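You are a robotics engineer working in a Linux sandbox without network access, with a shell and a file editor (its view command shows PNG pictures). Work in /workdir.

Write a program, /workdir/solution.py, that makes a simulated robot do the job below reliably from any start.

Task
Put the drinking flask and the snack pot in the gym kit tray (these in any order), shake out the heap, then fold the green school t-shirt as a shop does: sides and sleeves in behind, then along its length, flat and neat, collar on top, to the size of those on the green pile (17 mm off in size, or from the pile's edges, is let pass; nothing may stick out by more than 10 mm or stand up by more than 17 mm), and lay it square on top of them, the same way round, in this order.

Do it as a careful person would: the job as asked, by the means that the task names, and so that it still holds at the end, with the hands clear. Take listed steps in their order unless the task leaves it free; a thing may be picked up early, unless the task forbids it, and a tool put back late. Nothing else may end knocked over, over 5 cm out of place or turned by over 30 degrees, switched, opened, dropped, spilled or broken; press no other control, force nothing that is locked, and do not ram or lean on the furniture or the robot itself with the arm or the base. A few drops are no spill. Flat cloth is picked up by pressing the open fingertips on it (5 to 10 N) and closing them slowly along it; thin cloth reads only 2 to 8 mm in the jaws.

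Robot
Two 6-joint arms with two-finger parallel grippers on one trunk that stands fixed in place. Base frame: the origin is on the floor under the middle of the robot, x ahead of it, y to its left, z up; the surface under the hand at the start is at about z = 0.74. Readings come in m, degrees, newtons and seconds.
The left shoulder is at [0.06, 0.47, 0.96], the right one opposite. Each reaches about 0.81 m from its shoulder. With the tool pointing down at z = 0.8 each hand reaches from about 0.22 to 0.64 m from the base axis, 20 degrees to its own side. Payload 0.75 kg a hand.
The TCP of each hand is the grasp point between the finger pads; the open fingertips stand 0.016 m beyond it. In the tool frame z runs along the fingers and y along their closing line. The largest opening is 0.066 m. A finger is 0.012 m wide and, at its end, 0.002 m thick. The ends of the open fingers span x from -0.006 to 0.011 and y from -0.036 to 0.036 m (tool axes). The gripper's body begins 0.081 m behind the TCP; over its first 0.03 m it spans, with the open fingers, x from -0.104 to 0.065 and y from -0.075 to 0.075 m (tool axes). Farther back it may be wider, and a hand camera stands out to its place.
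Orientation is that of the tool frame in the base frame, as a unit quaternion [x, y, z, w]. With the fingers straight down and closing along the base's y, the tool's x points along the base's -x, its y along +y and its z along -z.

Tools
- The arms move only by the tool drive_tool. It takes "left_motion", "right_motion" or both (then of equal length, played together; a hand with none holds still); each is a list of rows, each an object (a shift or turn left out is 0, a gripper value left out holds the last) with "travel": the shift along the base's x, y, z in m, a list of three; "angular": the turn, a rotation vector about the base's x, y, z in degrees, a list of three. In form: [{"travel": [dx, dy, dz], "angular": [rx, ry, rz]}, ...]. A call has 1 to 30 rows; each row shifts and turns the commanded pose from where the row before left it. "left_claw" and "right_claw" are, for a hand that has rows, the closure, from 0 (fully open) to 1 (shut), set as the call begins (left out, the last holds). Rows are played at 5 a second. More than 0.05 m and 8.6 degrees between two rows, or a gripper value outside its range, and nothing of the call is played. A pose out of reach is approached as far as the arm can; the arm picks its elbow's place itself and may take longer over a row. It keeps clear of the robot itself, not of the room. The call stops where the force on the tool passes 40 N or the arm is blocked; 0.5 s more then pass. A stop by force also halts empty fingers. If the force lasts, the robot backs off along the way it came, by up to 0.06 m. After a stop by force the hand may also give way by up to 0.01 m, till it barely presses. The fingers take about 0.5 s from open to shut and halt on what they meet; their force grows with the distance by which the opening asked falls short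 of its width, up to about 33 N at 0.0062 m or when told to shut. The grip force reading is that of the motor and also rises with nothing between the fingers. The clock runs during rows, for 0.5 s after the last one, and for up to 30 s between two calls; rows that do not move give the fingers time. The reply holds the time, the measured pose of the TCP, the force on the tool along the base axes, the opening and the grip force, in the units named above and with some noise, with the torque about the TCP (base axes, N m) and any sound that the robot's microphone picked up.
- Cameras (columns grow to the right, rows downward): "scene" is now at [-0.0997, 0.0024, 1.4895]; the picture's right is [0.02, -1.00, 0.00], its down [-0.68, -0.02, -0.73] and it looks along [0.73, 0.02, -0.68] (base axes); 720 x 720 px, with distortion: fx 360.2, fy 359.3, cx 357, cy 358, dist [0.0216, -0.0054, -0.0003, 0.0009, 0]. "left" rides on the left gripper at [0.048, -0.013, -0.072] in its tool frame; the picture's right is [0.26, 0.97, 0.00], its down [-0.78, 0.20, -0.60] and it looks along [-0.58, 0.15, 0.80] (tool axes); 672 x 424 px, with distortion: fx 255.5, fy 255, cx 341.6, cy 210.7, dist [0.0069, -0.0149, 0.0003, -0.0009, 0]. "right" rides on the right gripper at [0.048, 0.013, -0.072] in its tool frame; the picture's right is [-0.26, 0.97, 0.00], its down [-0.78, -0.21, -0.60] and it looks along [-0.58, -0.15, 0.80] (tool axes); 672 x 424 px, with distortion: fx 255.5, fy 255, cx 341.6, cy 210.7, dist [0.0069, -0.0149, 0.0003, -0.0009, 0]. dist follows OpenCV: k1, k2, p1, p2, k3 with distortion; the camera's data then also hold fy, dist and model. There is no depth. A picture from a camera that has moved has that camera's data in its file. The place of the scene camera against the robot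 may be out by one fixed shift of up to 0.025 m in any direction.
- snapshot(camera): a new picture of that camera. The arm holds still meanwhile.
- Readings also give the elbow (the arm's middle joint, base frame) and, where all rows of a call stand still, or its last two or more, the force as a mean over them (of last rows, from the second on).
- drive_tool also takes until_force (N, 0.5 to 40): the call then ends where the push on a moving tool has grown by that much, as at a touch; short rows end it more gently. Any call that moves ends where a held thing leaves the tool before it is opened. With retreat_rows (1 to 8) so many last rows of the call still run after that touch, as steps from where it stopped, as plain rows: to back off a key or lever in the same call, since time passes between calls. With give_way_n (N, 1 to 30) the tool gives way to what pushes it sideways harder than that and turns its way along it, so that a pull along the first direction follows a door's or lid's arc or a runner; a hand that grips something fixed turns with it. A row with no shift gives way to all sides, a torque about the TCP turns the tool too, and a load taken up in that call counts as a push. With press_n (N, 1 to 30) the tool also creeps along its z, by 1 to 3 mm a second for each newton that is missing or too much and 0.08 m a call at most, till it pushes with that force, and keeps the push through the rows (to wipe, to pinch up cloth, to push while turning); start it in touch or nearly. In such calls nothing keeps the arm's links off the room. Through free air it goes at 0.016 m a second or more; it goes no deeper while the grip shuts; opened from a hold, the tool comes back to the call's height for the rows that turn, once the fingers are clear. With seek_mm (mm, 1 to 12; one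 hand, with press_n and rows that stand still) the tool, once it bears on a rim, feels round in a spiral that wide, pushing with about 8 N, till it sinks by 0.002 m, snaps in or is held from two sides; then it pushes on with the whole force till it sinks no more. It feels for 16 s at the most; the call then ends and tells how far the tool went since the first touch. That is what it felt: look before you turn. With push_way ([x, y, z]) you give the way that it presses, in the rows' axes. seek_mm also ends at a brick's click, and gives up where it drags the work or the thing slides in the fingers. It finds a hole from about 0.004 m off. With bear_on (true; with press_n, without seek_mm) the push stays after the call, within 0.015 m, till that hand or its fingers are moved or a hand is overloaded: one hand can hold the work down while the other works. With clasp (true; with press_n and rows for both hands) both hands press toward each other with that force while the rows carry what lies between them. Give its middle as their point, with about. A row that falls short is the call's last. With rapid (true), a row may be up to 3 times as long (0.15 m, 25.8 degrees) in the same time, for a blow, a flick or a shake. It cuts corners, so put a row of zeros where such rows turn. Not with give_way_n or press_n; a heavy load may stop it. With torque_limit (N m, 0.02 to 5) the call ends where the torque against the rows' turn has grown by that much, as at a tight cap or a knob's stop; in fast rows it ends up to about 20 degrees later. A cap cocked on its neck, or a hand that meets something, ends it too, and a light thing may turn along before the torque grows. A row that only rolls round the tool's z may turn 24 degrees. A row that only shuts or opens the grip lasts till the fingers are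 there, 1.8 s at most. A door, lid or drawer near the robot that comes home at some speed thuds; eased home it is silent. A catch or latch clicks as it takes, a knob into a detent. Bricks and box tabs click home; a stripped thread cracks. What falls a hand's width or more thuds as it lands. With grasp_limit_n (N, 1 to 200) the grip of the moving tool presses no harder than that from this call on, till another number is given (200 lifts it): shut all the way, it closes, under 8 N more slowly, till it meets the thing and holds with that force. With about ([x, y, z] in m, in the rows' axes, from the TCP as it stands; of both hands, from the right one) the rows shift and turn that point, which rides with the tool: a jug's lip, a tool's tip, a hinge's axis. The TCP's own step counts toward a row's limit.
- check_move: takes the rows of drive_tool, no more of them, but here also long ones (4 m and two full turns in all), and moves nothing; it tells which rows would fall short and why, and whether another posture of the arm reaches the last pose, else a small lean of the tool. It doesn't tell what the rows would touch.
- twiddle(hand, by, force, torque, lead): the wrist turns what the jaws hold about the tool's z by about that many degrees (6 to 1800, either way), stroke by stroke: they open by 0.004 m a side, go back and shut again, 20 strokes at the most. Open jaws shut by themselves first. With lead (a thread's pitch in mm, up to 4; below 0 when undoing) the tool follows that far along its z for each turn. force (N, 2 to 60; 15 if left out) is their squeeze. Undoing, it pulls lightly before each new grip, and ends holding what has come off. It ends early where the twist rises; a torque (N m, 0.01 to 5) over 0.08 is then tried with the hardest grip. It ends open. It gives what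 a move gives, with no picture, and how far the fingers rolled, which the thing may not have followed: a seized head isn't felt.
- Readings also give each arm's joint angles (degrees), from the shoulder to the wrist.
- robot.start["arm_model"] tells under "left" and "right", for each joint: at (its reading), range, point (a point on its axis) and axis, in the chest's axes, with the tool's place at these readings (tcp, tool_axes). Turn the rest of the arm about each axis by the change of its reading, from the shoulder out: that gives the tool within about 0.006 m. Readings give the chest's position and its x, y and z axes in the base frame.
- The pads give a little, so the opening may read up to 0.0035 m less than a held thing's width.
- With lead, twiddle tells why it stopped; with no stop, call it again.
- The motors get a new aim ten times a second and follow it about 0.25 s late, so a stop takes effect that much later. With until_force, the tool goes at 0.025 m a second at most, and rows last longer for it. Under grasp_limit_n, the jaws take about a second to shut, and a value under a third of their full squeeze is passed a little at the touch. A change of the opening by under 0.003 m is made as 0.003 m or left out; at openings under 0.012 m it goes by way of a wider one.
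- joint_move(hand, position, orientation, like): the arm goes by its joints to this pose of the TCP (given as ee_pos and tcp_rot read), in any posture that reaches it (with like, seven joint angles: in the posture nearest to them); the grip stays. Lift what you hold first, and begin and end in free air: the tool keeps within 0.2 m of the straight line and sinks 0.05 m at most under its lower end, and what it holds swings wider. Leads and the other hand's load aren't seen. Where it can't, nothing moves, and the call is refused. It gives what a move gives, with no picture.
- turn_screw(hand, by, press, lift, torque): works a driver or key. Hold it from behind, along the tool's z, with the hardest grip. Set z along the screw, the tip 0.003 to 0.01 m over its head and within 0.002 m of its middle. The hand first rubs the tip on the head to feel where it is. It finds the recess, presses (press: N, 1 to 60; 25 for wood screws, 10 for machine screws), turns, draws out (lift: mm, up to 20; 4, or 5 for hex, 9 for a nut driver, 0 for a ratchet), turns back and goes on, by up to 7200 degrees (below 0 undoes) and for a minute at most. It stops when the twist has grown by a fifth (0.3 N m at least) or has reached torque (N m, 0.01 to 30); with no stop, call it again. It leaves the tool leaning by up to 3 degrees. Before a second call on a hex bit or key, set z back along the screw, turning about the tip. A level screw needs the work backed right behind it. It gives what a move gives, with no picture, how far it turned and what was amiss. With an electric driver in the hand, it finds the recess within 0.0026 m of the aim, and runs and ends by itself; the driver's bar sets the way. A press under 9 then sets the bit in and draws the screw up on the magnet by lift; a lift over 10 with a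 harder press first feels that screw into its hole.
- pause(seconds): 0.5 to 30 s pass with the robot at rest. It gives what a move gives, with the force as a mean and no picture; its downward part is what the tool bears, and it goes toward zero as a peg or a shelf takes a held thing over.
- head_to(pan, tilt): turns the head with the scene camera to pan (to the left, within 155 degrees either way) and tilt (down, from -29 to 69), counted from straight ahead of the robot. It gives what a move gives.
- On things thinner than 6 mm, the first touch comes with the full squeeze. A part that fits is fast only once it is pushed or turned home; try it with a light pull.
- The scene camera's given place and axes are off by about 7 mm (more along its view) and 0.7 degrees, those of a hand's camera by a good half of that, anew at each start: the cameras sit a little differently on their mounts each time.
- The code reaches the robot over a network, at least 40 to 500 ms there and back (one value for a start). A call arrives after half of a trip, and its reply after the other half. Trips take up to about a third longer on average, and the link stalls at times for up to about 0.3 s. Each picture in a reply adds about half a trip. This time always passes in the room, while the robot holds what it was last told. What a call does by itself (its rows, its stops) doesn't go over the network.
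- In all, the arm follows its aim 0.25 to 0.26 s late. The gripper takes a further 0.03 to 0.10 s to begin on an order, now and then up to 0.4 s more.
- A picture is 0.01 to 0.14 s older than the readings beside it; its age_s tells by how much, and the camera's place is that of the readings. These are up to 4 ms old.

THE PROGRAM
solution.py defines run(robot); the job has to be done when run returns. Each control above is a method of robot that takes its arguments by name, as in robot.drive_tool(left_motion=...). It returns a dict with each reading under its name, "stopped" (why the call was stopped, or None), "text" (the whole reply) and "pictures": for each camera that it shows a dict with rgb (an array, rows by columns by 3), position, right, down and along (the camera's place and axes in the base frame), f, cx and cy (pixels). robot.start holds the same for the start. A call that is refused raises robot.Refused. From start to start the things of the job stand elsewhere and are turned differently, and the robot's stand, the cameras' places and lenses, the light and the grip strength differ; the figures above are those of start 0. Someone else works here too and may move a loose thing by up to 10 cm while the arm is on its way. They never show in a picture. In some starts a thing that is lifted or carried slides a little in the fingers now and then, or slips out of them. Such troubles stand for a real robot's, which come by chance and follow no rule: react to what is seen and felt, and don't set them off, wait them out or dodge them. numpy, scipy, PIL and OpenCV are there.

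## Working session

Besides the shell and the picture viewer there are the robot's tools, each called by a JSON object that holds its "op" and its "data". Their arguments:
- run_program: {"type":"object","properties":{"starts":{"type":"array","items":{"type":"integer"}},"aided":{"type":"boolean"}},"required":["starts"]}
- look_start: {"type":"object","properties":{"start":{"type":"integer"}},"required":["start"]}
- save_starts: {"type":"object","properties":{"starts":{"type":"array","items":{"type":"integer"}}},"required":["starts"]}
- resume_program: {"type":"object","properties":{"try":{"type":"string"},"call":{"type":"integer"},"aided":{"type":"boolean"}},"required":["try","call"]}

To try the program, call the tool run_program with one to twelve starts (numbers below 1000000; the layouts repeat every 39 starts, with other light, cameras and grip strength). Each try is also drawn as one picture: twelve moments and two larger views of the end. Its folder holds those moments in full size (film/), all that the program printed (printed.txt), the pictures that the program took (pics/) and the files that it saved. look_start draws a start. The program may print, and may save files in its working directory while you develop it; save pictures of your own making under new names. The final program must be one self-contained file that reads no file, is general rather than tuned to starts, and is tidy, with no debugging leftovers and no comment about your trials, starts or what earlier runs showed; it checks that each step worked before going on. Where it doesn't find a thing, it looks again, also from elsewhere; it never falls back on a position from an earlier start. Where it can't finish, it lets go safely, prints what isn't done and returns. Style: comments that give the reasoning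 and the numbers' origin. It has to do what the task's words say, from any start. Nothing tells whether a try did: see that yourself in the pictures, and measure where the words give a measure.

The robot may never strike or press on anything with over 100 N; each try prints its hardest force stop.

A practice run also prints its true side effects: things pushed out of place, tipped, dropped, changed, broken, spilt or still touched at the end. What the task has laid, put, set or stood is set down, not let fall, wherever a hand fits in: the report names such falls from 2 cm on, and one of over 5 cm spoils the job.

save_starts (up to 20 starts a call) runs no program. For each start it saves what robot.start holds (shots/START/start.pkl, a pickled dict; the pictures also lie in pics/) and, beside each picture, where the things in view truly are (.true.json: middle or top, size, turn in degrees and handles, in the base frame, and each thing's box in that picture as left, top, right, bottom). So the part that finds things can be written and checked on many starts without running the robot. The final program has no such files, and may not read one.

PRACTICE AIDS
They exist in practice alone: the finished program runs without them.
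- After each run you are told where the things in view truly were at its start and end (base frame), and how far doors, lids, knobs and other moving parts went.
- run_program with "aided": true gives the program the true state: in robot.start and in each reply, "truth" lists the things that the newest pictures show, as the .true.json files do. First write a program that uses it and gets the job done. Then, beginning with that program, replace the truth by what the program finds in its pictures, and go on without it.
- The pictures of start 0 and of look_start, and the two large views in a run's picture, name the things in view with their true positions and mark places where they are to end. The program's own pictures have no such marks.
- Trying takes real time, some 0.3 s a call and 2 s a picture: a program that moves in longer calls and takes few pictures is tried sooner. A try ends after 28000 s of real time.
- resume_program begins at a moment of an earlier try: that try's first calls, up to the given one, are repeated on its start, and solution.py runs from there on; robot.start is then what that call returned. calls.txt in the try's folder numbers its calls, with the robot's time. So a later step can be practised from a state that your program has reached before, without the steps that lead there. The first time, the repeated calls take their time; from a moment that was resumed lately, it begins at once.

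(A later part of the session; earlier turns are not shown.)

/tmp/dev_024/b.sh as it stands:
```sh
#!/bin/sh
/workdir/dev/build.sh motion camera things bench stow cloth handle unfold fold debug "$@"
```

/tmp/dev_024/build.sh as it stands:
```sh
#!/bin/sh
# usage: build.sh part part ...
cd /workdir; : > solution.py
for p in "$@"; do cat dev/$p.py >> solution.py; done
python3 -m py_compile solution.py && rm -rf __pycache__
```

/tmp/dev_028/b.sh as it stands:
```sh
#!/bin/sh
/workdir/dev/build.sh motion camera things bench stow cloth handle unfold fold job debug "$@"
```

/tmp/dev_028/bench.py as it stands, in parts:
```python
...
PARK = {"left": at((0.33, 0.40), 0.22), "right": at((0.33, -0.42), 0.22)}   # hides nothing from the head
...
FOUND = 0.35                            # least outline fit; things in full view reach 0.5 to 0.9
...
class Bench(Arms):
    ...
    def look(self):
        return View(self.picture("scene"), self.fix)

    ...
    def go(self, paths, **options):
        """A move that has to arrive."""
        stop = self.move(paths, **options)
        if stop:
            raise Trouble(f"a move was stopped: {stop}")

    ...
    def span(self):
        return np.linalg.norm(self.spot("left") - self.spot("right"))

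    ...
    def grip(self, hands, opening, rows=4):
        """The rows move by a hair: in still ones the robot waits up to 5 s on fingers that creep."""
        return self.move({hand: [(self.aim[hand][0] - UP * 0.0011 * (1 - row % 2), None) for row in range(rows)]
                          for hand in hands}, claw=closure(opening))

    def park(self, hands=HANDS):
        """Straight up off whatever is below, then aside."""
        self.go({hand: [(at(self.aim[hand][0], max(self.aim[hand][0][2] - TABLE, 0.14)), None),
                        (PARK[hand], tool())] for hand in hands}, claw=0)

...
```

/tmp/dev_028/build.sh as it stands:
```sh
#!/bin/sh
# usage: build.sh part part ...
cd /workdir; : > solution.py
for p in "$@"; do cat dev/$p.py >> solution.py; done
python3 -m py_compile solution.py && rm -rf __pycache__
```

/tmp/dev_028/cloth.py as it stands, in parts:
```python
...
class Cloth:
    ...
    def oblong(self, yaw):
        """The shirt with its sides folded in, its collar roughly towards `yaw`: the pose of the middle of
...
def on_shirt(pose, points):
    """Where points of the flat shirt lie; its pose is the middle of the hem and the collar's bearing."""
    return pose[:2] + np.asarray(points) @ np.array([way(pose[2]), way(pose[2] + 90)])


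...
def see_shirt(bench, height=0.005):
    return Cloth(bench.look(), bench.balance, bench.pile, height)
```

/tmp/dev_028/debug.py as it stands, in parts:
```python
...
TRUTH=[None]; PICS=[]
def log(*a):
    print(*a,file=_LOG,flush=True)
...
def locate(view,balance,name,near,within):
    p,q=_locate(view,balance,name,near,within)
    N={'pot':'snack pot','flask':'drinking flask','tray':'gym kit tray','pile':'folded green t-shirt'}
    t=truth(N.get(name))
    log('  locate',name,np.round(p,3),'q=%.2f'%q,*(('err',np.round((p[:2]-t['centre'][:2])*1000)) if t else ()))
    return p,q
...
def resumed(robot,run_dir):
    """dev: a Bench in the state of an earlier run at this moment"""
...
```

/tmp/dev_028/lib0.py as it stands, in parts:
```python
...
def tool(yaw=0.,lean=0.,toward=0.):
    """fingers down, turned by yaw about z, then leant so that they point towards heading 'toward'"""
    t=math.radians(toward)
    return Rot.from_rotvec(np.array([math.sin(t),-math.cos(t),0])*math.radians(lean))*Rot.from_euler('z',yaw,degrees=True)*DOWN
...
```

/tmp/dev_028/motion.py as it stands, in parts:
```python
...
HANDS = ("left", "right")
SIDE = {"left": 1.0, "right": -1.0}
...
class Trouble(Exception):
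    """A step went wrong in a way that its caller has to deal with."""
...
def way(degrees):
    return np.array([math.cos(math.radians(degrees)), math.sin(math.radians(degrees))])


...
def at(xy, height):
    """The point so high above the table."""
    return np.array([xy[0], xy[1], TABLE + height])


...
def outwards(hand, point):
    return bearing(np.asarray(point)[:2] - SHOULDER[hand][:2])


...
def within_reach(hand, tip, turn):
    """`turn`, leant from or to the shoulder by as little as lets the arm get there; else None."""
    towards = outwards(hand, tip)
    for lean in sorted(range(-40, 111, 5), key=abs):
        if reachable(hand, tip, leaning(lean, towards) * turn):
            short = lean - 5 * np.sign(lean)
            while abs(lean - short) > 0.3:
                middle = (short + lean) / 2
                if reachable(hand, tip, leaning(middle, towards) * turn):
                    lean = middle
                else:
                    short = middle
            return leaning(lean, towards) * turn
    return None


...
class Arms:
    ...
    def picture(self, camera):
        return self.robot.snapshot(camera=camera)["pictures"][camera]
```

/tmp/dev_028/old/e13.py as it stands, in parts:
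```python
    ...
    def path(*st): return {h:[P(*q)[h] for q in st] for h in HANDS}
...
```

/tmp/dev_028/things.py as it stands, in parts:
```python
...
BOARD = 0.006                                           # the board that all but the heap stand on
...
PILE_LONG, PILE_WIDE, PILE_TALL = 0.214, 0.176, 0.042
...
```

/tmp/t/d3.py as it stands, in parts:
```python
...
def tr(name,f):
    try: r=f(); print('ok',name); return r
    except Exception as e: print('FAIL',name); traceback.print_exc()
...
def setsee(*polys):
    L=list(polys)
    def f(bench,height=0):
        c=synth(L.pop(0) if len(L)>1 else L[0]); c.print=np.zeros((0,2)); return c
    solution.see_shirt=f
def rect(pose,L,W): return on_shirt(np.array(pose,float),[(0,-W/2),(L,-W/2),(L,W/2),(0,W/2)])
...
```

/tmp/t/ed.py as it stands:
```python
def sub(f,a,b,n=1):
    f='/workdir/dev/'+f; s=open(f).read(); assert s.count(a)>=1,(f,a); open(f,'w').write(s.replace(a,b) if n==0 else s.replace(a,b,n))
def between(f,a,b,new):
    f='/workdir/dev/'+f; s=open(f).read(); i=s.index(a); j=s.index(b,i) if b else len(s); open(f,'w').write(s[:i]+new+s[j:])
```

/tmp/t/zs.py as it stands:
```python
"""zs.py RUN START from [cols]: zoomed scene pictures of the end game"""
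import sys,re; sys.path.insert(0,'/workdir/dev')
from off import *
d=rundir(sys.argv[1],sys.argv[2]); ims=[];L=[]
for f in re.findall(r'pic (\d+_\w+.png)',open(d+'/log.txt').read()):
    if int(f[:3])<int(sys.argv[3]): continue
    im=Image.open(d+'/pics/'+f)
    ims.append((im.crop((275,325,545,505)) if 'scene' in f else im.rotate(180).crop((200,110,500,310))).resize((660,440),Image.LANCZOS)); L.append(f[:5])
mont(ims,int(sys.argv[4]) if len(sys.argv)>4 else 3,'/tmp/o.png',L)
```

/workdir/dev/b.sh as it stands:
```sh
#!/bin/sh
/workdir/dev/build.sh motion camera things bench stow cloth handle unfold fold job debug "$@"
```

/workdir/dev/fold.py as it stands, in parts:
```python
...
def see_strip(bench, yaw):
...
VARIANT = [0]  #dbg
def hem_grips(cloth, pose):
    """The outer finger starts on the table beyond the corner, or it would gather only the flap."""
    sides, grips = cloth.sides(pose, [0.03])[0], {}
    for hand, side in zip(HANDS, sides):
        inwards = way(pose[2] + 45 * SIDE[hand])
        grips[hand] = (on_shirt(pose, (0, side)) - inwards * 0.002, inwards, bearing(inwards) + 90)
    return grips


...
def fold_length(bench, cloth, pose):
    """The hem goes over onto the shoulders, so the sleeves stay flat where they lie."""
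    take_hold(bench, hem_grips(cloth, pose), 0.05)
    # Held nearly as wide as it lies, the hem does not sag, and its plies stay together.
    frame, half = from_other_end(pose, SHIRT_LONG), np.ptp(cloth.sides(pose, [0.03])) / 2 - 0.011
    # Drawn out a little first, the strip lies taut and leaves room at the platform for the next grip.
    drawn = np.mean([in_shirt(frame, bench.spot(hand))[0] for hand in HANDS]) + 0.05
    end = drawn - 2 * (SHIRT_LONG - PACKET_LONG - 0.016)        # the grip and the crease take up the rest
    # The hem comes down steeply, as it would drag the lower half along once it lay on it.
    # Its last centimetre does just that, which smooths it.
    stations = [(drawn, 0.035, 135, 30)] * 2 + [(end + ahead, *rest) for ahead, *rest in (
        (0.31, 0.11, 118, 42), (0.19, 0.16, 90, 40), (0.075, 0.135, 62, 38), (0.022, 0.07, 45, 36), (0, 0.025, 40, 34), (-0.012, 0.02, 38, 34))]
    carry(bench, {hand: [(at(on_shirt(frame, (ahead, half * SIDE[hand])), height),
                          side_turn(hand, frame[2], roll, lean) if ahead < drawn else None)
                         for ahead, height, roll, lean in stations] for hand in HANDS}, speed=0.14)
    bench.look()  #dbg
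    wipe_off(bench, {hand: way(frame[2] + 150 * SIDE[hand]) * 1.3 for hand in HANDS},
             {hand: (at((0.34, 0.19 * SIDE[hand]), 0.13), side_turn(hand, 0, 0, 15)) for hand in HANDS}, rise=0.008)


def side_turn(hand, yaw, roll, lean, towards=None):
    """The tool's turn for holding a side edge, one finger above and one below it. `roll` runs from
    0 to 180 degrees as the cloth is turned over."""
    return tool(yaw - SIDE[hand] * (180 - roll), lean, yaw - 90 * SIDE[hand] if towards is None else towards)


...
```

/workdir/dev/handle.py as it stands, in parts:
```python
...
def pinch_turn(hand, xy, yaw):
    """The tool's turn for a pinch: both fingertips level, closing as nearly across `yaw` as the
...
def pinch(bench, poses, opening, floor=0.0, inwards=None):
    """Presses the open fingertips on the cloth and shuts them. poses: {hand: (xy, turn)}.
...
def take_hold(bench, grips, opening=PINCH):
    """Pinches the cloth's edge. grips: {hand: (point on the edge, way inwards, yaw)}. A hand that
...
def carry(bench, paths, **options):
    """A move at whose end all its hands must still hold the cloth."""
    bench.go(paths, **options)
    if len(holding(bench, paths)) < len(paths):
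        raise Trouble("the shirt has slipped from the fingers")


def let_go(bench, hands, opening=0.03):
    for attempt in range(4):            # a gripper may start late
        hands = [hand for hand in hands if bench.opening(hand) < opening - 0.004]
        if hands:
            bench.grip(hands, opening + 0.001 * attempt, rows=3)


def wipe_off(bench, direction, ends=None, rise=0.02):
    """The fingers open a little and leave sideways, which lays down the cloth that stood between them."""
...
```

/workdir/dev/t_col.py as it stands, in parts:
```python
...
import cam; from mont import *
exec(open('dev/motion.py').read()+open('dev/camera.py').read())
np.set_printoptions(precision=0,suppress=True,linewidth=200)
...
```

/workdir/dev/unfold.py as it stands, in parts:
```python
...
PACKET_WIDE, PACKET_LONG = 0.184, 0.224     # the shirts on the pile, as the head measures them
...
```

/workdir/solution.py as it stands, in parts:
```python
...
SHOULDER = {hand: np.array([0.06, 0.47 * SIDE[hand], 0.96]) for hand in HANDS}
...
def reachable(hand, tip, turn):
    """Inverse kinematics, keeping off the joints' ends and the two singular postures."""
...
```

```bash
cd /workdir/dev; cat > e1.py <<'EOF'

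def pile_truth(tag):
    for t in TRUTH[0] or []:
        if t['name']=='green school t-shirt': log(tag,'shirt',t['centre'],t['corners'],t['top_z'])
    log(tag,'pile',[(t['centre'],t['yaw']) for t in TRUTH[0] or [] if t['name']=='folded green t-shirt'])

def lay_on_pile(bench, hand="right"):
    cloth = see_shirt(bench, 0.012)
    pose, length, widths = cloth.oblong(180)
    pose, length = np.r_[on_shirt(pose, (0.008, 0)), pose[2]], length - 0.008
    log('PACKET', np.round(pose, 3), round(length, 3), np.round(widths, 3))
    spot = on_shirt(pose, (0.012, 0))
    bench.go({"left": [(at((0.40, 0.30), 0.15), tool(-90, 40))]}, claw=0)
    if not pinch(bench, {hand: (spot, pinch_turn(hand, spot, pose[2] - 90))}, 0.056, 0.008):
        raise Trouble("no hold")
    bench.look()
    yaw = bench.pile[2] + 90
    carry(bench, {hand: [(at(spot, 0.04), None), (at(spot - (0.02, 0), 0.15), None), (at(spot - (0.03, 0), 0.31), tool(yaw, 25, 40))]}, speed=0.13)
    bench.look(); bench.picture("left")
    over = PILE_TALL + BOARD
    def st(ahead, height, lean=15):
        return at(on_shirt(bench.pile, (ahead, 0)), over + height), tool(yaw, lean, bench.pile[2])
    free = length - 0.02
    carry(bench, {hand: [st(0.14, 0.26, 25), st(0.14, free - 0.02, 25)], }, speed=0.13)
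    bench.go({"left": [(at((0.40, 0.0), 0.14), tool(-90, 40))]})
    bench.look(); bench.picture("left")
    carry(bench, {hand: [st(0.10, free - 0.03, 25), st(0.03, 0.135, 22), st(-0.04, 0.08, 20)]}, speed=0.10)
    bench.look(); bench.picture("left")
    carry(bench, {hand: [st(-0.075, 0.04, 18), st(0.02 - length / 2, 0.018, 18)]}, speed=0.08)
    bench.look(); bench.picture("left")
    let_go(bench, [hand], 0.024)
    bench.go({hand: [(bench.aim[hand][0] + (-0.015, 0, 0.012), tool(yaw, 8, 0)), (bench.aim[hand][0] + (-0.015, 0, 0.08), None), (PARK["right"] + (0, -0.13, 0), tool(0))]}, speed=0.15)
    bench.look(); bench.picture("left")

@guarded
def run(robot):
    b=resumed(robot,'028_start46')
    fold_length(b,*see_strip(b,180))
    lay_on_pile(b); pile_truth('END')
EOF
./b.sh e1; cat > /tmp/t/d5.py <<'EOF'
exec(open('/tmp/t/d3.py').read().split("heap=")[0])
for pile in ([0.38,-0.295,2.0],[0.367,-0.332,-5],[0.392,-0.33,6]):
    b.pile=np.array(pile); b.park(); setsee(rect((0.232,0,0),0.224,0.186)); solution.locate=lambda *a:(b.pile,0.9); tr('pile',lambda:lay_on_pile(b))
EOF
cd /workdir; python3 /tmp/t/d5.py 2>&1 | grep -v "^\[" | tail -20
```

```text
ok pile
ok pile
ok pile
```

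{"op": "resume_program", "data": {"try": "028_start46", "call": 101, "aided": true}}

```text
start 46: the program ran to its end; ended at 224 s after 33 calls; force stops 0; side effects: none; picture: runs/034_start46/film.png
truly, at the start (base frame, m): drinking flask middle [0.66, -0.222, 0.797], turned -91.0 degrees; gym tray top [0.615, -0.348, 0.75], turned -91.0 degrees; snack pot middle [0.572, -0.22, 0.762], turned -91.0 degrees; green school t-shirt middle [0.46, 0.163, 0.774], its own corners (two of the hem, then the upper outer ends) [[0.467, 0.207, 0.741], [0.487, 0.157, 0.742], [0.469, 0.047, 0.741], [0.402, 0.203, 0.741]], the middle of its top edge [0.459, 0.133, 0.796], 18% lying open; folded green t-shirt middle [0.378, -0.295, 0.777], turned -90.0 degrees; folded green t-shirt middle [0.388, -0.293, 0.756], turned -93.0 degrees; pile board middle [0.478, -0.293, 0.743], turned -91.0 degrees; gym kit tray middle [0.615, -0.348, 0.761], turned -91.0 degrees
truly, at the end (base frame, m): drinking flask middle [0.649, -0.321, 0.801], turned -91.0 degrees; gym tray top [0.614, -0.348, 0.75], turned -91.0 degrees; snack pot middle [0.596, -0.353, 0.766], turned -88.0 degrees; green school t-shirt middle [0.358, -0.293, 0.807], its own corners (two of the hem, then the upper outer ends) [[0.462, -0.258, 0.792], [0.441, -0.353, 0.801], [0.387, -0.262, 0.812], [0.369, -0.319, 0.792]], the middle of its top edge [0.459, -0.31, 0.812], 26% lying open; folded green t-shirt middle [0.378, -0.296, 0.777], turned -90.0 degrees; folded green t-shirt middle [0.388, -0.293, 0.756], turned -93.0 degrees; pile board middle [0.478, -0.293, 0.743], turned -91.0 degrees; gym kit tray middle [0.614, -0.348, 0.761], turned -91.0 degrees
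```

```bash
cd /workdir; cut -c1-200 runs/034_start46/log.txt | tail -36; python3 /tmp/t/zs.py 034 46 139
```

```text
STRIP [  0.622   0.    178.853] 0.407 [0.184 0.192 0.194 0.19  0.188 0.188 0.186]
[  17|179.3] pinch        L [0.613 0.082 0.767] e=[ 0  2 -3] l=26 F=[ 2 -2  3] w=50.0 R [ 0.608 -0.082  0.774] e=[-2  0  4] l=24 F=[2 1 3] w=50.0
[  22|180.5] pinch        L [0.613 0.083 0.747] e=[-1  3 -5] l=26 F=[-11   7   6] w=50.0 R [ 0.609 -0.082  0.75 ] e=[-4  0  5] l=25 F=[11  7  6] w=50.0
[  32|182.1] press        L [0.615 0.08  0.746] e=[ 1  1 -5] l=26 F=[-6  4  8] w=50.0 R [ 0.612 -0.08   0.75 ] e=[-1  2  5] l=26 F=[-8 -5 12] w=50.0
[  47|183.9] grip         L [0.612 0.074 0.746] e=[-2 -5  5] l=27 F=[-13   8   9] w=2.7 R [ 0.61  -0.075  0.75 ] e=[-3  6  6] l=26 F=[-14  -9  10] w=5.4
[  96|189.2] fold_length  L [0.292 0.09  0.765] e=[2 2 5] l=33 F=[ 2 -1  3] w=2.4 R [ 0.287 -0.073  0.759] e=[ 0  0 -1] l=34 F=[2 0 3] w=4.8
  pic 136_scene.png [[0.256, 0.066, 0.748], [0.256, -0.058, 0.758], [0.341, 0.053, 0.752], [0.337, -0.037, 0.755]] [0.253, 0.015, 0.742] open 0.28 top 0.78
[ 109|190.5] grip         L [0.291 0.09  0.762] e=[1 3 3] l=33 F=[0 2 4] w=16.3 R [ 0.286 -0.074  0.757] e=[-1 -1 -1] l=34 F=[0 0 1] w=16.0
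[ 121|193.1] wipe_off     L [0.336 0.193 0.863] e=[-4  3 -7] l=13 F=[ 0  0 -7] w=16.3 R [ 0.332 -0.195  0.858] e=[ -8  -5 -12] l=14 F=[ 0  0 -6] w=16.0
  pic 139_scene.png [[0.256, 0.071, 0.747], [0.253, -0.06, 0.75], [0.341, 0.054, 0.752], [0.337, -0.038, 0.754]] [0.252, 0.015, 0.742] open 0.29 top 0.779
PACKET [4.57000e-01 8.00000e-03 1.78216e+02] 0.223 [0.204 0.209 0.211 0.214 0.216 0.212 0.206]
[ 128|196.3] lay_on_pile  L [0.403 0.301 0.889] e=[ 3  1 -1] l=40 F=[ 8  0 -2] w=66.0
[ 135|200.1] pinch        R [0.442 0.004 0.775] e=[-3 -4 -3] l=10 F=[1 1 4] w=55.8
[ 140|201.0] pinch        R [0.443 0.006 0.753] e=[-4 -5 -6] l=10 F=[-6 -8  3] w=55.8
[ 153|202.6] press        R [0.445 0.009 0.747] e=[ -3  -3 -12] l=11 F=[-10 -11  11] w=56.1
[ 181|204.4] grip         R [0.445 0.013 0.747] e=[-3  1  5] l=11 F=[-3 -4  8] w=4.8
  pic 146_scene.png [[0.271, 0.07, 0.748], [0.278, -0.064, 0.749], [0.357, 0.056, 0.752], [0.36, -0.035, 0.755]] [0.269, 0.012, 0.742] open 0.28 top 0.781
[ 236|207.9] lay_on_pile  R [0.415 0.01  1.028] e=[  0   2 -22] l=22 F=[ 2  2 -6] w=4.8
  pic 148_scene.png [[0.39, 0.027, 0.826], [0.392, -0.058, 0.826], [0.411, 0.031, 0.921], [0.402, -0.015, 0.93]] [0.48, 0.008, 0.848] open 0.11 top 1.05
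  pic 149_left.png
[ 273|211.7] lay_on_pile  R [ 0.507 -0.286  0.973] e=[-3 -1  2] l=24 F=[2 0 2] w=4.8
[ 292|213.7] lay_on_pile  L [0.395 0.007 0.877] e=[-5  7 -3] l=40 F=[-8  7  2] w=66.0
  pic 152_scene.png [[0.487, -0.274, 0.791], [0.471, -0.355, 0.789], [0.509, -0.271, 0.859], [0.485, -0.314, 0.878]] [0.564, -0.324, 0.793] open 0.11 top 0.992
  pic 153_left.png
[ 322|216.9] lay_on_pile  R [ 0.327 -0.288  0.867] e=[-3 -3 -1] l=18 F=[ 7  6 -2] w=4.8
  pic 155_scene.png [[0.474, -0.272, 0.79], [0.461, -0.361, 0.798], [0.423, -0.27, 0.818], [0.392, -0.314, 0.797]] [0.5, -0.321, 0.809] open 0.22 top 0.889
  pic 156_left.png
[ 345|218.9] lay_on_pile  R [ 0.28  -0.287  0.811] e=[ 1 -1  5] l=18 F=[0 1 5] w=4.8
  pic 158_scene.png [[0.46, -0.26, 0.795], [0.44, -0.352, 0.802], [0.385, -0.263, 0.813], [0.369, -0.318, 0.793]] [0.457, -0.309, 0.821] open 0.24 top 0.844
  pic 159_left.png
[ 364|220.3] grip         R [ 0.277 -0.288  0.808] e=[-1 -3  3] l=17 F=[3 3 2] w=23.8
[ 384|224.1] lay_on_pile  R [ 0.326 -0.551  0.958] e=[-4 -1 -2] l=1 F=[-7  2 -4] w=23.8
  pic 162_scene.png [[0.462, -0.258, 0.792], [0.441, -0.353, 0.801], [0.387, -0.262, 0.812], [0.369, -0.319, 0.792]] [0.459, -0.31, 0.812] open 0.26 top 0.839
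  pic 163_left.png
END shirt [0.358, -0.293, 0.807] [[0.27, -0.378, 0.806], [0.444, -0.369, 0.789], [0.475, -0.247, 0.817], [0.273, -0.201, 0.806]] 0.839
END pile [([0.378, -0.296, 0.777], -90.0), ([0.388, -0.293, 0.756], -93.0)]
```

View /tmp/o.png

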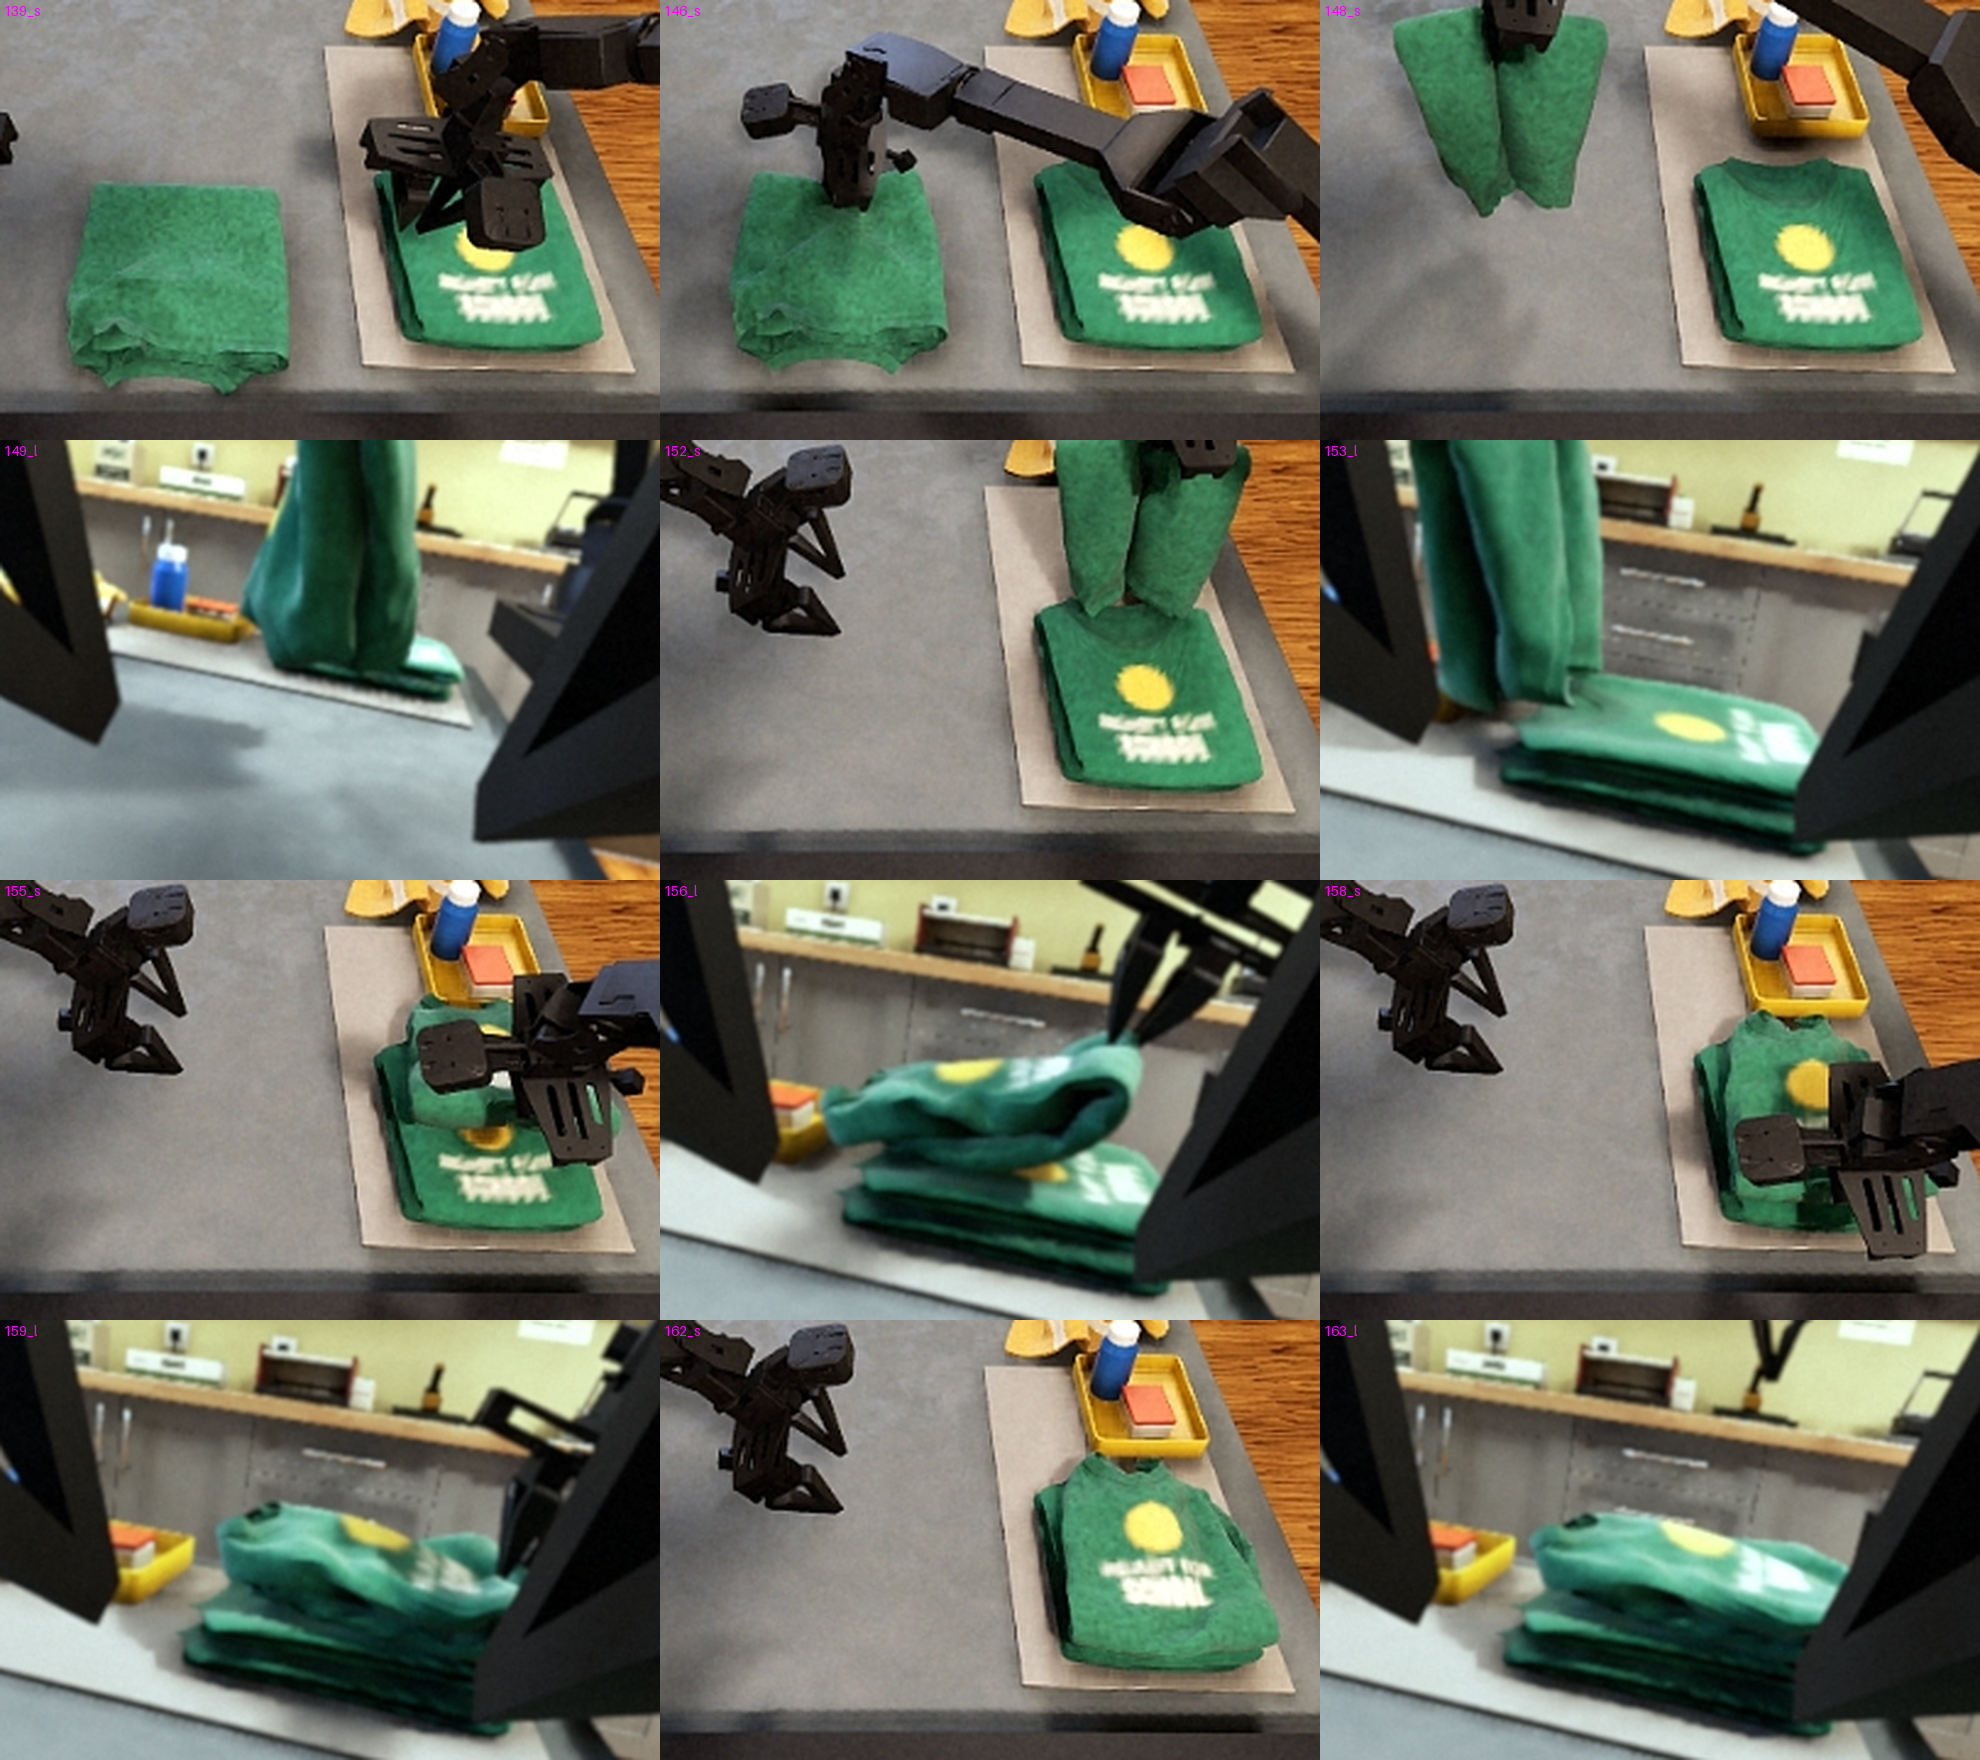

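```bash
cd /workdir/dev; python3 - <<'EOF'
exec(open('/tmp/t/ed.py').read())
between('fold.py','def side_turn(',None,'''def side_turn(hand, towards, roll, lean):
    """The tool's turn for a hand that points `towards` the cloth from its side. `roll` runs from 180
    to 0 degrees as the cloth is turned over."""
    return tool(towards - SIDE[hand] * (90 - roll), lean, towards)


def lay_on_pile(bench):
    """Lifted by the corners of its crease, the packet hangs flat. Its collar is set down beyond the
    pile's far edge and the crease drawn to the near one, which turns it face up and smooths it."""
    cloth = see_shirt(bench, 0.012)
    pose, length, widths = cloth.oblong(180)
    pose, length = np.r_[on_shirt(pose, (0.008, 0)), pose[2]], length - 0.008       # the crease hides so much table
    log('PACKET', np.round(pose, 3).tolist(), round(length, 3), np.round(widths, 3))  #dbg
    if abs(length - PACKET_LONG) > 0.03 or np.abs(widths - PACKET_WIDE).max() > 0.04:
        raise Trouble("the length is not folded neatly")
    take_hold(bench, end_grips(cloth, pose), 0.05)
    bench.look()  #dbg
    half, top, hanging = bench.span() / 2 + 0.006, BOARD + PILE_TALL, length - 0.025
    start = np.r_[(bench.spot("left") + bench.spot("right")) / 2, pose[2] - 180]

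    def hands_at(frame, ahead, height, roll, lean):
        """Beyond the pile's middle the left arm is too short, so both hands keep as far left as it needs."""
        for aside in np.arange(0, 0.15, 0.002):
            spots = {hand: on_shirt(frame, (ahead, aside + half * SIDE[hand])) for hand in HANDS}
            out = outwards("left", spots["left"])
            towards = {"left": frame[2] - 90 if frame is start else out, "right": frame[2] + 80}
            poses = {hand: (at(spots[hand], height), side_turn(hand, towards[hand], roll, lean)) for hand in HANDS}
            if within_reach("left", poses["left"][0] + np.r_[way(out) * 0.003, 0], poses["left"][1]) is not None:
                log('  station', round(ahead, 3), round(height, 3), 'aside', round(aside, 3))  #dbg
                return poses
        raise Trouble("the pile is out of the left hand's reach")

    def follow(frame, stations, speed):
        steps = [hands_at(frame, *station) for station in stations]
        carry(bench, {hand: [step[hand] for step in steps] for hand in HANDS}, speed=speed)

    over = top + hanging + 0.05
    follow(start, [(0, 0.04, 130, 30), (-0.02, 0.15, 105, 42), (-0.03, over, 90, 50)], 0.13)
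    seen, fit = locate(bench.look(), bench.balance, "pile", bench.pile, 0.13)
    if fit > FOUND and np.linalg.norm(seen[:2] - bench.pile[:2]) > 0.012:
        bench.pile = seen
    crease = np.r_[on_shirt(bench.pile, (0.008 - length / 2, 0)), bench.pile[2]]
    follow(crease, [(length + 0.025, over - 0.02, 90, 55), (length + 0.025, top + hanging - 0.015, 90, 55)], 0.13)
    bench.look()  #dbg
    follow(crease, [(length - 0.015, top + hanging - 0.04, 85, 55), (length - 0.06, top + 0.125, 75, 52), (0.12, top + 0.10, 65, 50)], 0.1)
    bench.look()  #dbg
    follow(crease, [(0.08, top + 0.075, 52, 48), (0.045, top + 0.045, 40, 45), (0.018, top + 0.02, 30, 42)], 0.1)
    bench.look()  #dbg
    wipe_off(bench, {hand: way(crease[2] + 125 * SIDE[hand]) * 1.3 for hand in HANDS},
             {"left": (at((0.38, -0.02), 0.13), tool(-90, 35)), "right": (PARK["right"] + (0, -0.13, 0), tool(40))}, rise=0.008)
    bench.grip(["left"], 0.066); bench.look(); bench.picture("left")  #dbg
''')
sub('fold.py','hem_grips','end_grips',0)
sub('fold.py','side_turn(hand, frame[2], roll, lean) if ahead','side_turn(hand, frame[2] - 90 * SIDE[hand], roll, lean) if ahead')
sub('fold.py','side_turn(hand, 0, 0, 15))','side_turn(hand, -90 * SIDE[hand], 90, 15))')
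between('e1.py','def lay_on_pile(','@guarded','')
EOF
cat e1.py; ./b.sh e1; cd /workdir; python3 /tmp/t/d5.py 2>&1 | cut -c1-190| tail -70
```

```text
def pile_truth(tag):
    for t in TRUTH[0] or []:
        if t['name']=='green school t-shirt': log(tag,'shirt',t['centre'],t['corners'],t['top_z'])
    log(tag,'pile',[(t['centre'],t['yaw']) for t in TRUTH[0] or [] if t['name']=='folded green t-shirt'])

@guarded
def run(robot):
    b=resumed(robot,'028_start46')
    fold_length(b,*see_strip(b,180))
    lay_on_pile(b); pile_truth('END')
  File "/workdir/solution.py", line 434, in go
    stop = self.move(paths, **options)
  File "/workdir/solution.py", line 1306, in _lmove
    stop=_move(s,paths,*a,**k); r=s.reply
  File "/workdir/solution.py", line 174, in move
    poses, wish = self.plan(paths, speed, rows, options.get("rapid", False))
                  ~~~~~~~~~^^^^^^^^^^^^^^^^^^^^^^^^^^^^^^^^^^^^^^^^^^^^^^^^^
  File "/workdir/solution.py", line 147, in plan
    steps = {hand: self.leg(hand, poses[hand][-1][0], wish[hand], *ends[hand], count)
                   ~~~~~~~~^^^^^^^^^^^^^^^^^^^^^^^^^^^^^^^^^^^^^^^^^^^^^^^^^^^^^^^^^^
  File "/workdir/solution.py", line 167, in leg
    raise Trouble(f"the {hand} hand cannot reach {np.round(point, 3)}")
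solution.Trouble: the left hand cannot reach [ 0.517 -0.154  0.988]
Traceback (most recent call last):
  File "<string>", line 4, in tr
  File "/tmp/t/d5.py", line 3, in <lambda>
    b.pile=np.array(pile); b.park(); setsee(rect((0.232,0,0),0.224,0.186)); solution.locate=lambda *a:(b.pile,0.9); tr('pile',lambda:lay_on_pile(b))
                                                                                                                                     ~~~~~~~~~~~^^^
  File "/workdir/solution.py", line 1247, in lay_on_pile
    follow(crease, [(length + 0.025, over - 0.02, 90, 55), (length + 0.025, top + hanging - 0.015, 90, 55)], 0.13)
    ~~~~~~^^^^^^^^^^^^^^^^^^^^^^^^^^^^^^^^^^^^^^^^^^^^^^^^^^^^^^^^^^^^^^^^^^^^^^^^^^^^^^^^^^^^^^^^^^^^^^^^^^^^^^^^
  File "/workdir/solution.py", line 1239, in follow
    carry(bench, {hand: [step[hand] for step in steps] for hand in HANDS}, speed=speed)
    ~~~~~^^^^^^^^^^^^^^^^^^^^^^^^^^^^^^^^^^^^^^^^^^^^^^^^^^^^^^^^^^^^^^^^^^^^^^^^^^^^^^
  File "/workdir/solution.py", line 894, in carry
    bench.go(paths, **options)
    ~~~~~~~~^^^^^^^^^^^^^^^^^^
  File "/workdir/solution.py", line 434, in go
    stop = self.move(paths, **options)
  File "/workdir/solution.py", line 1306, in _lmove
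    stop=_move(s,paths,*a,**k); r=s.reply
  File "/workdir/solution.py", line 174, in move
    poses, wish = self.plan(paths, speed, rows, options.get("rapid", False))
                  ~~~~~~~~~^^^^^^^^^^^^^^^^^^^^^^^^^^^^^^^^^^^^^^^^^^^^^^^^^
  File "/workdir/solution.py", line 147, in plan
    steps = {hand: self.leg(hand, poses[hand][-1][0], wish[hand], *ends[hand], count)
                   ~~~~~~~~^^^^^^^^^^^^^^^^^^^^^^^^^^^^^^^^^^^^^^^^^^^^^^^^^^^^^^^^^^
  File "/workdir/solution.py", line 167, in leg
    raise Trouble(f"the {hand} hand cannot reach {np.round(point, 3)}")
solution.Trouble: the left hand cannot reach [ 0.525 -0.147  0.988]
Traceback (most recent call last):
  File "<string>", line 4, in tr
  File "/tmp/t/d5.py", line 3, in <lambda>
    b.pile=np.array(pile); b.park(); setsee(rect((0.232,0,0),0.224,0.186)); solution.locate=lambda *a:(b.pile,0.9); tr('pile',lambda:lay_on_pile(b))
                                                                                                                                     ~~~~~~~~~~~^^^
  File "/workdir/solution.py", line 1247, in lay_on_pile
    follow(crease, [(length + 0.025, over - 0.02, 90, 55), (length + 0.025, top + hanging - 0.015, 90, 55)], 0.13)
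    ~~~~~~^^^^^^^^^^^^^^^^^^^^^^^^^^^^^^^^^^^^^^^^^^^^^^^^^^^^^^^^^^^^^^^^^^^^^^^^^^^^^^^^^^^^^^^^^^^^^^^^^^^^^^^^
  File "/workdir/solution.py", line 1239, in follow
    carry(bench, {hand: [step[hand] for step in steps] for hand in HANDS}, speed=speed)
    ~~~~~^^^^^^^^^^^^^^^^^^^^^^^^^^^^^^^^^^^^^^^^^^^^^^^^^^^^^^^^^^^^^^^^^^^^^^^^^^^^^^
  File "/workdir/solution.py", line 894, in carry
    bench.go(paths, **options)
    ~~~~~~~~^^^^^^^^^^^^^^^^^^
  File "/workdir/solution.py", line 434, in go
    stop = self.move(paths, **options)
  File "/workdir/solution.py", line 1306, in _lmove
    stop=_move(s,paths,*a,**k); r=s.reply
  File "/workdir/solution.py", line 174, in move
    poses, wish = self.plan(paths, speed, rows, options.get("rapid", False))
                  ~~~~~~~~~^^^^^^^^^^^^^^^^^^^^^^^^^^^^^^^^^^^^^^^^^^^^^^^^^
  File "/workdir/solution.py", line 147, in plan
    steps = {hand: self.leg(hand, poses[hand][-1][0], wish[hand], *ends[hand], count)
                   ~~~~~~~~^^^^^^^^^^^^^^^^^^^^^^^^^^^^^^^^^^^^^^^^^^^^^^^^^^^^^^^^^^
  File "/workdir/solution.py", line 167, in leg
    raise Trouble(f"the {hand} hand cannot reach {np.round(point, 3)}")
solution.Trouble: the left hand cannot reach [ 0.516 -0.154  0.988]
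FAIL pile
FAIL pile
FAIL pile
```

```bash
cd /workdir; cat > /tmp/t/rr.py <<'EOF'
import sys; sys.path.insert(0,'/workdir')
from solution import *
for h in (0.06,0.1,0.14,0.18,0.22,0.26,0.3):
    out=[]
    for r in np.arange(0.72,0.81,0.01):
        p=at(SHOULDER['left'][:2]+way(-60)*r,h)
        L=[l for l in range(20,120) if reachable('left',p,side_turn('left',-60,90,l))]
        out.append('%.2f:%s'%(r,(L[0],L[-1],len(L)) if L else None))
    print(h,' '.join(out))
EOF
python3 /tmp/t/rr.py
```

```text
0.06 0.72:(38, 49, 12) 0.73:(42, 51, 10) 0.74:(45, 52, 8) 0.75:(49, 54, 6) 0.76:(54, 55, 2) 0.77:None 0.78:None 0.79:None 0.80:None 0.81:None
0.1 0.72:(39, 52, 14) 0.73:(42, 53, 12) 0.74:(46, 54, 9) 0.75:(49, 56, 8) 0.76:(53, 57, 5) 0.77:(58, 59, 2) 0.78:None 0.79:None 0.80:None 0.81:None
0.14 0.72:(40, 54, 15) 0.73:(43, 55, 13) 0.74:(47, 57, 11) 0.75:(50, 58, 9) 0.76:(54, 59, 6) 0.77:(58, 61, 4) 0.78:(63, 63, 1) 0.79:None 0.80:None 0.81:None
0.18 0.72:(42, 57, 16) 0.73:(46, 58, 13) 0.74:(49, 59, 11) 0.75:(52, 61, 10) 0.76:(56, 62, 7) 0.77:(60, 63, 4) 0.78:(65, 65, 1) 0.79:None 0.80:None 0.81:None
0.22 0.72:(45, 60, 16) 0.73:(48, 61, 14) 0.74:(52, 62, 11) 0.75:(55, 63, 9) 0.76:(59, 65, 7) 0.77:(63, 66, 4) 0.78:(67, 68, 2) 0.79:None 0.80:None 0.81:None
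0.26 0.72:(49, 63, 15) 0.73:(52, 64, 13) 0.74:(55, 65, 11) 0.75:(58, 67, 10) 0.76:(62, 68, 7) 0.77:(66, 69, 4) 0.78:(71, 71, 1) 0.79:None 0.80:None 0.81:None
0.3 0.72:(53, 67, 15) 0.73:(56, 68, 13) 0.74:(59, 69, 11) 0.75:(62, 70, 9) 0.76:(66, 71, 6) 0.77:(70, 73, 4) 0.78:(75, 75, 1) 0.79:None 0.80:None 0.81:None
```

```bash
cd /workdir/dev; python3 - <<'EOF'
exec(open('/tmp/t/ed.py').read())
sub('motion.py','range(-40, 111, 5)','range(-40, 111, 2)')
sub('motion.py','short = lean - 5 * np.sign(lean)','short = lean - 2 * np.sign(lean)')
sub('fold.py','''            if within_reach("left", poses["left"][0] + np.r_[way(out) * 0.003, 0], poses["left"][1]) is not None:
''','''            if np.linalg.norm(spots["left"] - SHOULDER["left"][:2]) < min(0.752 + 0.17 * height, 0.775):
''')
EOF
./b.sh e1; cd /workdir; python3 /tmp/t/d5.py 2>&1 | cut -c1-190| tail -70
```

```text
  File "/workdir/solution.py", line 1251, in lay_on_pile
    follow(crease, [(0.08, top + 0.075, 52, 48), (0.045, top + 0.045, 40, 45), (0.018, top + 0.02, 30, 42)], 0.1)
    ~~~~~~^^^^^^^^^^^^^^^^^^^^^^^^^^^^^^^^^^^^^^^^^^^^^^^^^^^^^^^^^^^^^^^^^^^^^^^^^^^^^^^^^^^^^^^^^^^^^^^^^^^^^^^
  File "/workdir/solution.py", line 1239, in follow
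    carry(bench, {hand: [step[hand] for step in steps] for hand in HANDS}, speed=speed)
    ~~~~~^^^^^^^^^^^^^^^^^^^^^^^^^^^^^^^^^^^^^^^^^^^^^^^^^^^^^^^^^^^^^^^^^^^^^^^^^^^^^^
  File "/workdir/solution.py", line 894, in carry
    bench.go(paths, **options)
    ~~~~~~~~^^^^^^^^^^^^^^^^^^
  File "/workdir/solution.py", line 434, in go
    stop = self.move(paths, **options)
  File "/workdir/solution.py", line 1306, in _lmove
    stop=_move(s,paths,*a,**k); r=s.reply
  File "/workdir/solution.py", line 174, in move
    poses, wish = self.plan(paths, speed, rows, options.get("rapid", False))
                  ~~~~~~~~~^^^^^^^^^^^^^^^^^^^^^^^^^^^^^^^^^^^^^^^^^^^^^^^^^
  File "/workdir/solution.py", line 155, in plan
    raise Trouble("no smooth way for the wrist")
solution.Trouble: no smooth way for the wrist
Traceback (most recent call last):
  File "<string>", line 4, in tr
  File "/tmp/t/d5.py", line 3, in <lambda>
    b.pile=np.array(pile); b.park(); setsee(rect((0.232,0,0),0.224,0.186)); solution.locate=lambda *a:(b.pile,0.9); tr('pile',lambda:lay_on_pile(b))
                                                                                                                                     ~~~~~~~~~~~^^^
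  File "/workdir/solution.py", line 1251, in lay_on_pile
    follow(crease, [(0.08, top + 0.075, 52, 48), (0.045, top + 0.045, 40, 45), (0.018, top + 0.02, 30, 42)], 0.1)
    ~~~~~~^^^^^^^^^^^^^^^^^^^^^^^^^^^^^^^^^^^^^^^^^^^^^^^^^^^^^^^^^^^^^^^^^^^^^^^^^^^^^^^^^^^^^^^^^^^^^^^^^^^^^^^
  File "/workdir/solution.py", line 1239, in follow
    carry(bench, {hand: [step[hand] for step in steps] for hand in HANDS}, speed=speed)
    ~~~~~^^^^^^^^^^^^^^^^^^^^^^^^^^^^^^^^^^^^^^^^^^^^^^^^^^^^^^^^^^^^^^^^^^^^^^^^^^^^^^
  File "/workdir/solution.py", line 894, in carry
    bench.go(paths, **options)
    ~~~~~~~~^^^^^^^^^^^^^^^^^^
  File "/workdir/solution.py", line 434, in go
    stop = self.move(paths, **options)
  File "/workdir/solution.py", line 1306, in _lmove
    stop=_move(s,paths,*a,**k); r=s.reply
  File "/workdir/solution.py", line 174, in move
    poses, wish = self.plan(paths, speed, rows, options.get("rapid", False))
                  ~~~~~~~~~^^^^^^^^^^^^^^^^^^^^^^^^^^^^^^^^^^^^^^^^^^^^^^^^^
  File "/workdir/solution.py", line 155, in plan
    raise Trouble("no smooth way for the wrist")
solution.Trouble: no smooth way for the wrist
Traceback (most recent call last):
  File "<string>", line 4, in tr
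  File "/tmp/t/d5.py", line 3, in <lambda>
    b.pile=np.array(pile); b.park(); setsee(rect((0.232,0,0),0.224,0.186)); solution.locate=lambda *a:(b.pile,0.9); tr('pile',lambda:lay_on_pile(b))
                                                                                                                                     ~~~~~~~~~~~^^^
  File "/workdir/solution.py", line 1251, in lay_on_pile
    follow(crease, [(0.08, top + 0.075, 52, 48), (0.045, top + 0.045, 40, 45), (0.018, top + 0.02, 30, 42)], 0.1)
    ~~~~~~^^^^^^^^^^^^^^^^^^^^^^^^^^^^^^^^^^^^^^^^^^^^^^^^^^^^^^^^^^^^^^^^^^^^^^^^^^^^^^^^^^^^^^^^^^^^^^^^^^^^^^^
  File "/workdir/solution.py", line 1239, in follow
    carry(bench, {hand: [step[hand] for step in steps] for hand in HANDS}, speed=speed)
    ~~~~~^^^^^^^^^^^^^^^^^^^^^^^^^^^^^^^^^^^^^^^^^^^^^^^^^^^^^^^^^^^^^^^^^^^^^^^^^^^^^^
  File "/workdir/solution.py", line 894, in carry
    bench.go(paths, **options)
    ~~~~~~~~^^^^^^^^^^^^^^^^^^
  File "/workdir/solution.py", line 434, in go
    stop = self.move(paths, **options)
  File "/workdir/solution.py", line 1306, in _lmove
    stop=_move(s,paths,*a,**k); r=s.reply
  File "/workdir/solution.py", line 174, in move
    poses, wish = self.plan(paths, speed, rows, options.get("rapid", False))
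                  ~~~~~~~~~^^^^^^^^^^^^^^^^^^^^^^^^^^^^^^^^^^^^^^^^^^^^^^^^^
  File "/workdir/solution.py", line 155, in plan
    raise Trouble("no smooth way for the wrist")
solution.Trouble: no smooth way for the wrist
FAIL pile
FAIL pile
FAIL pile
```

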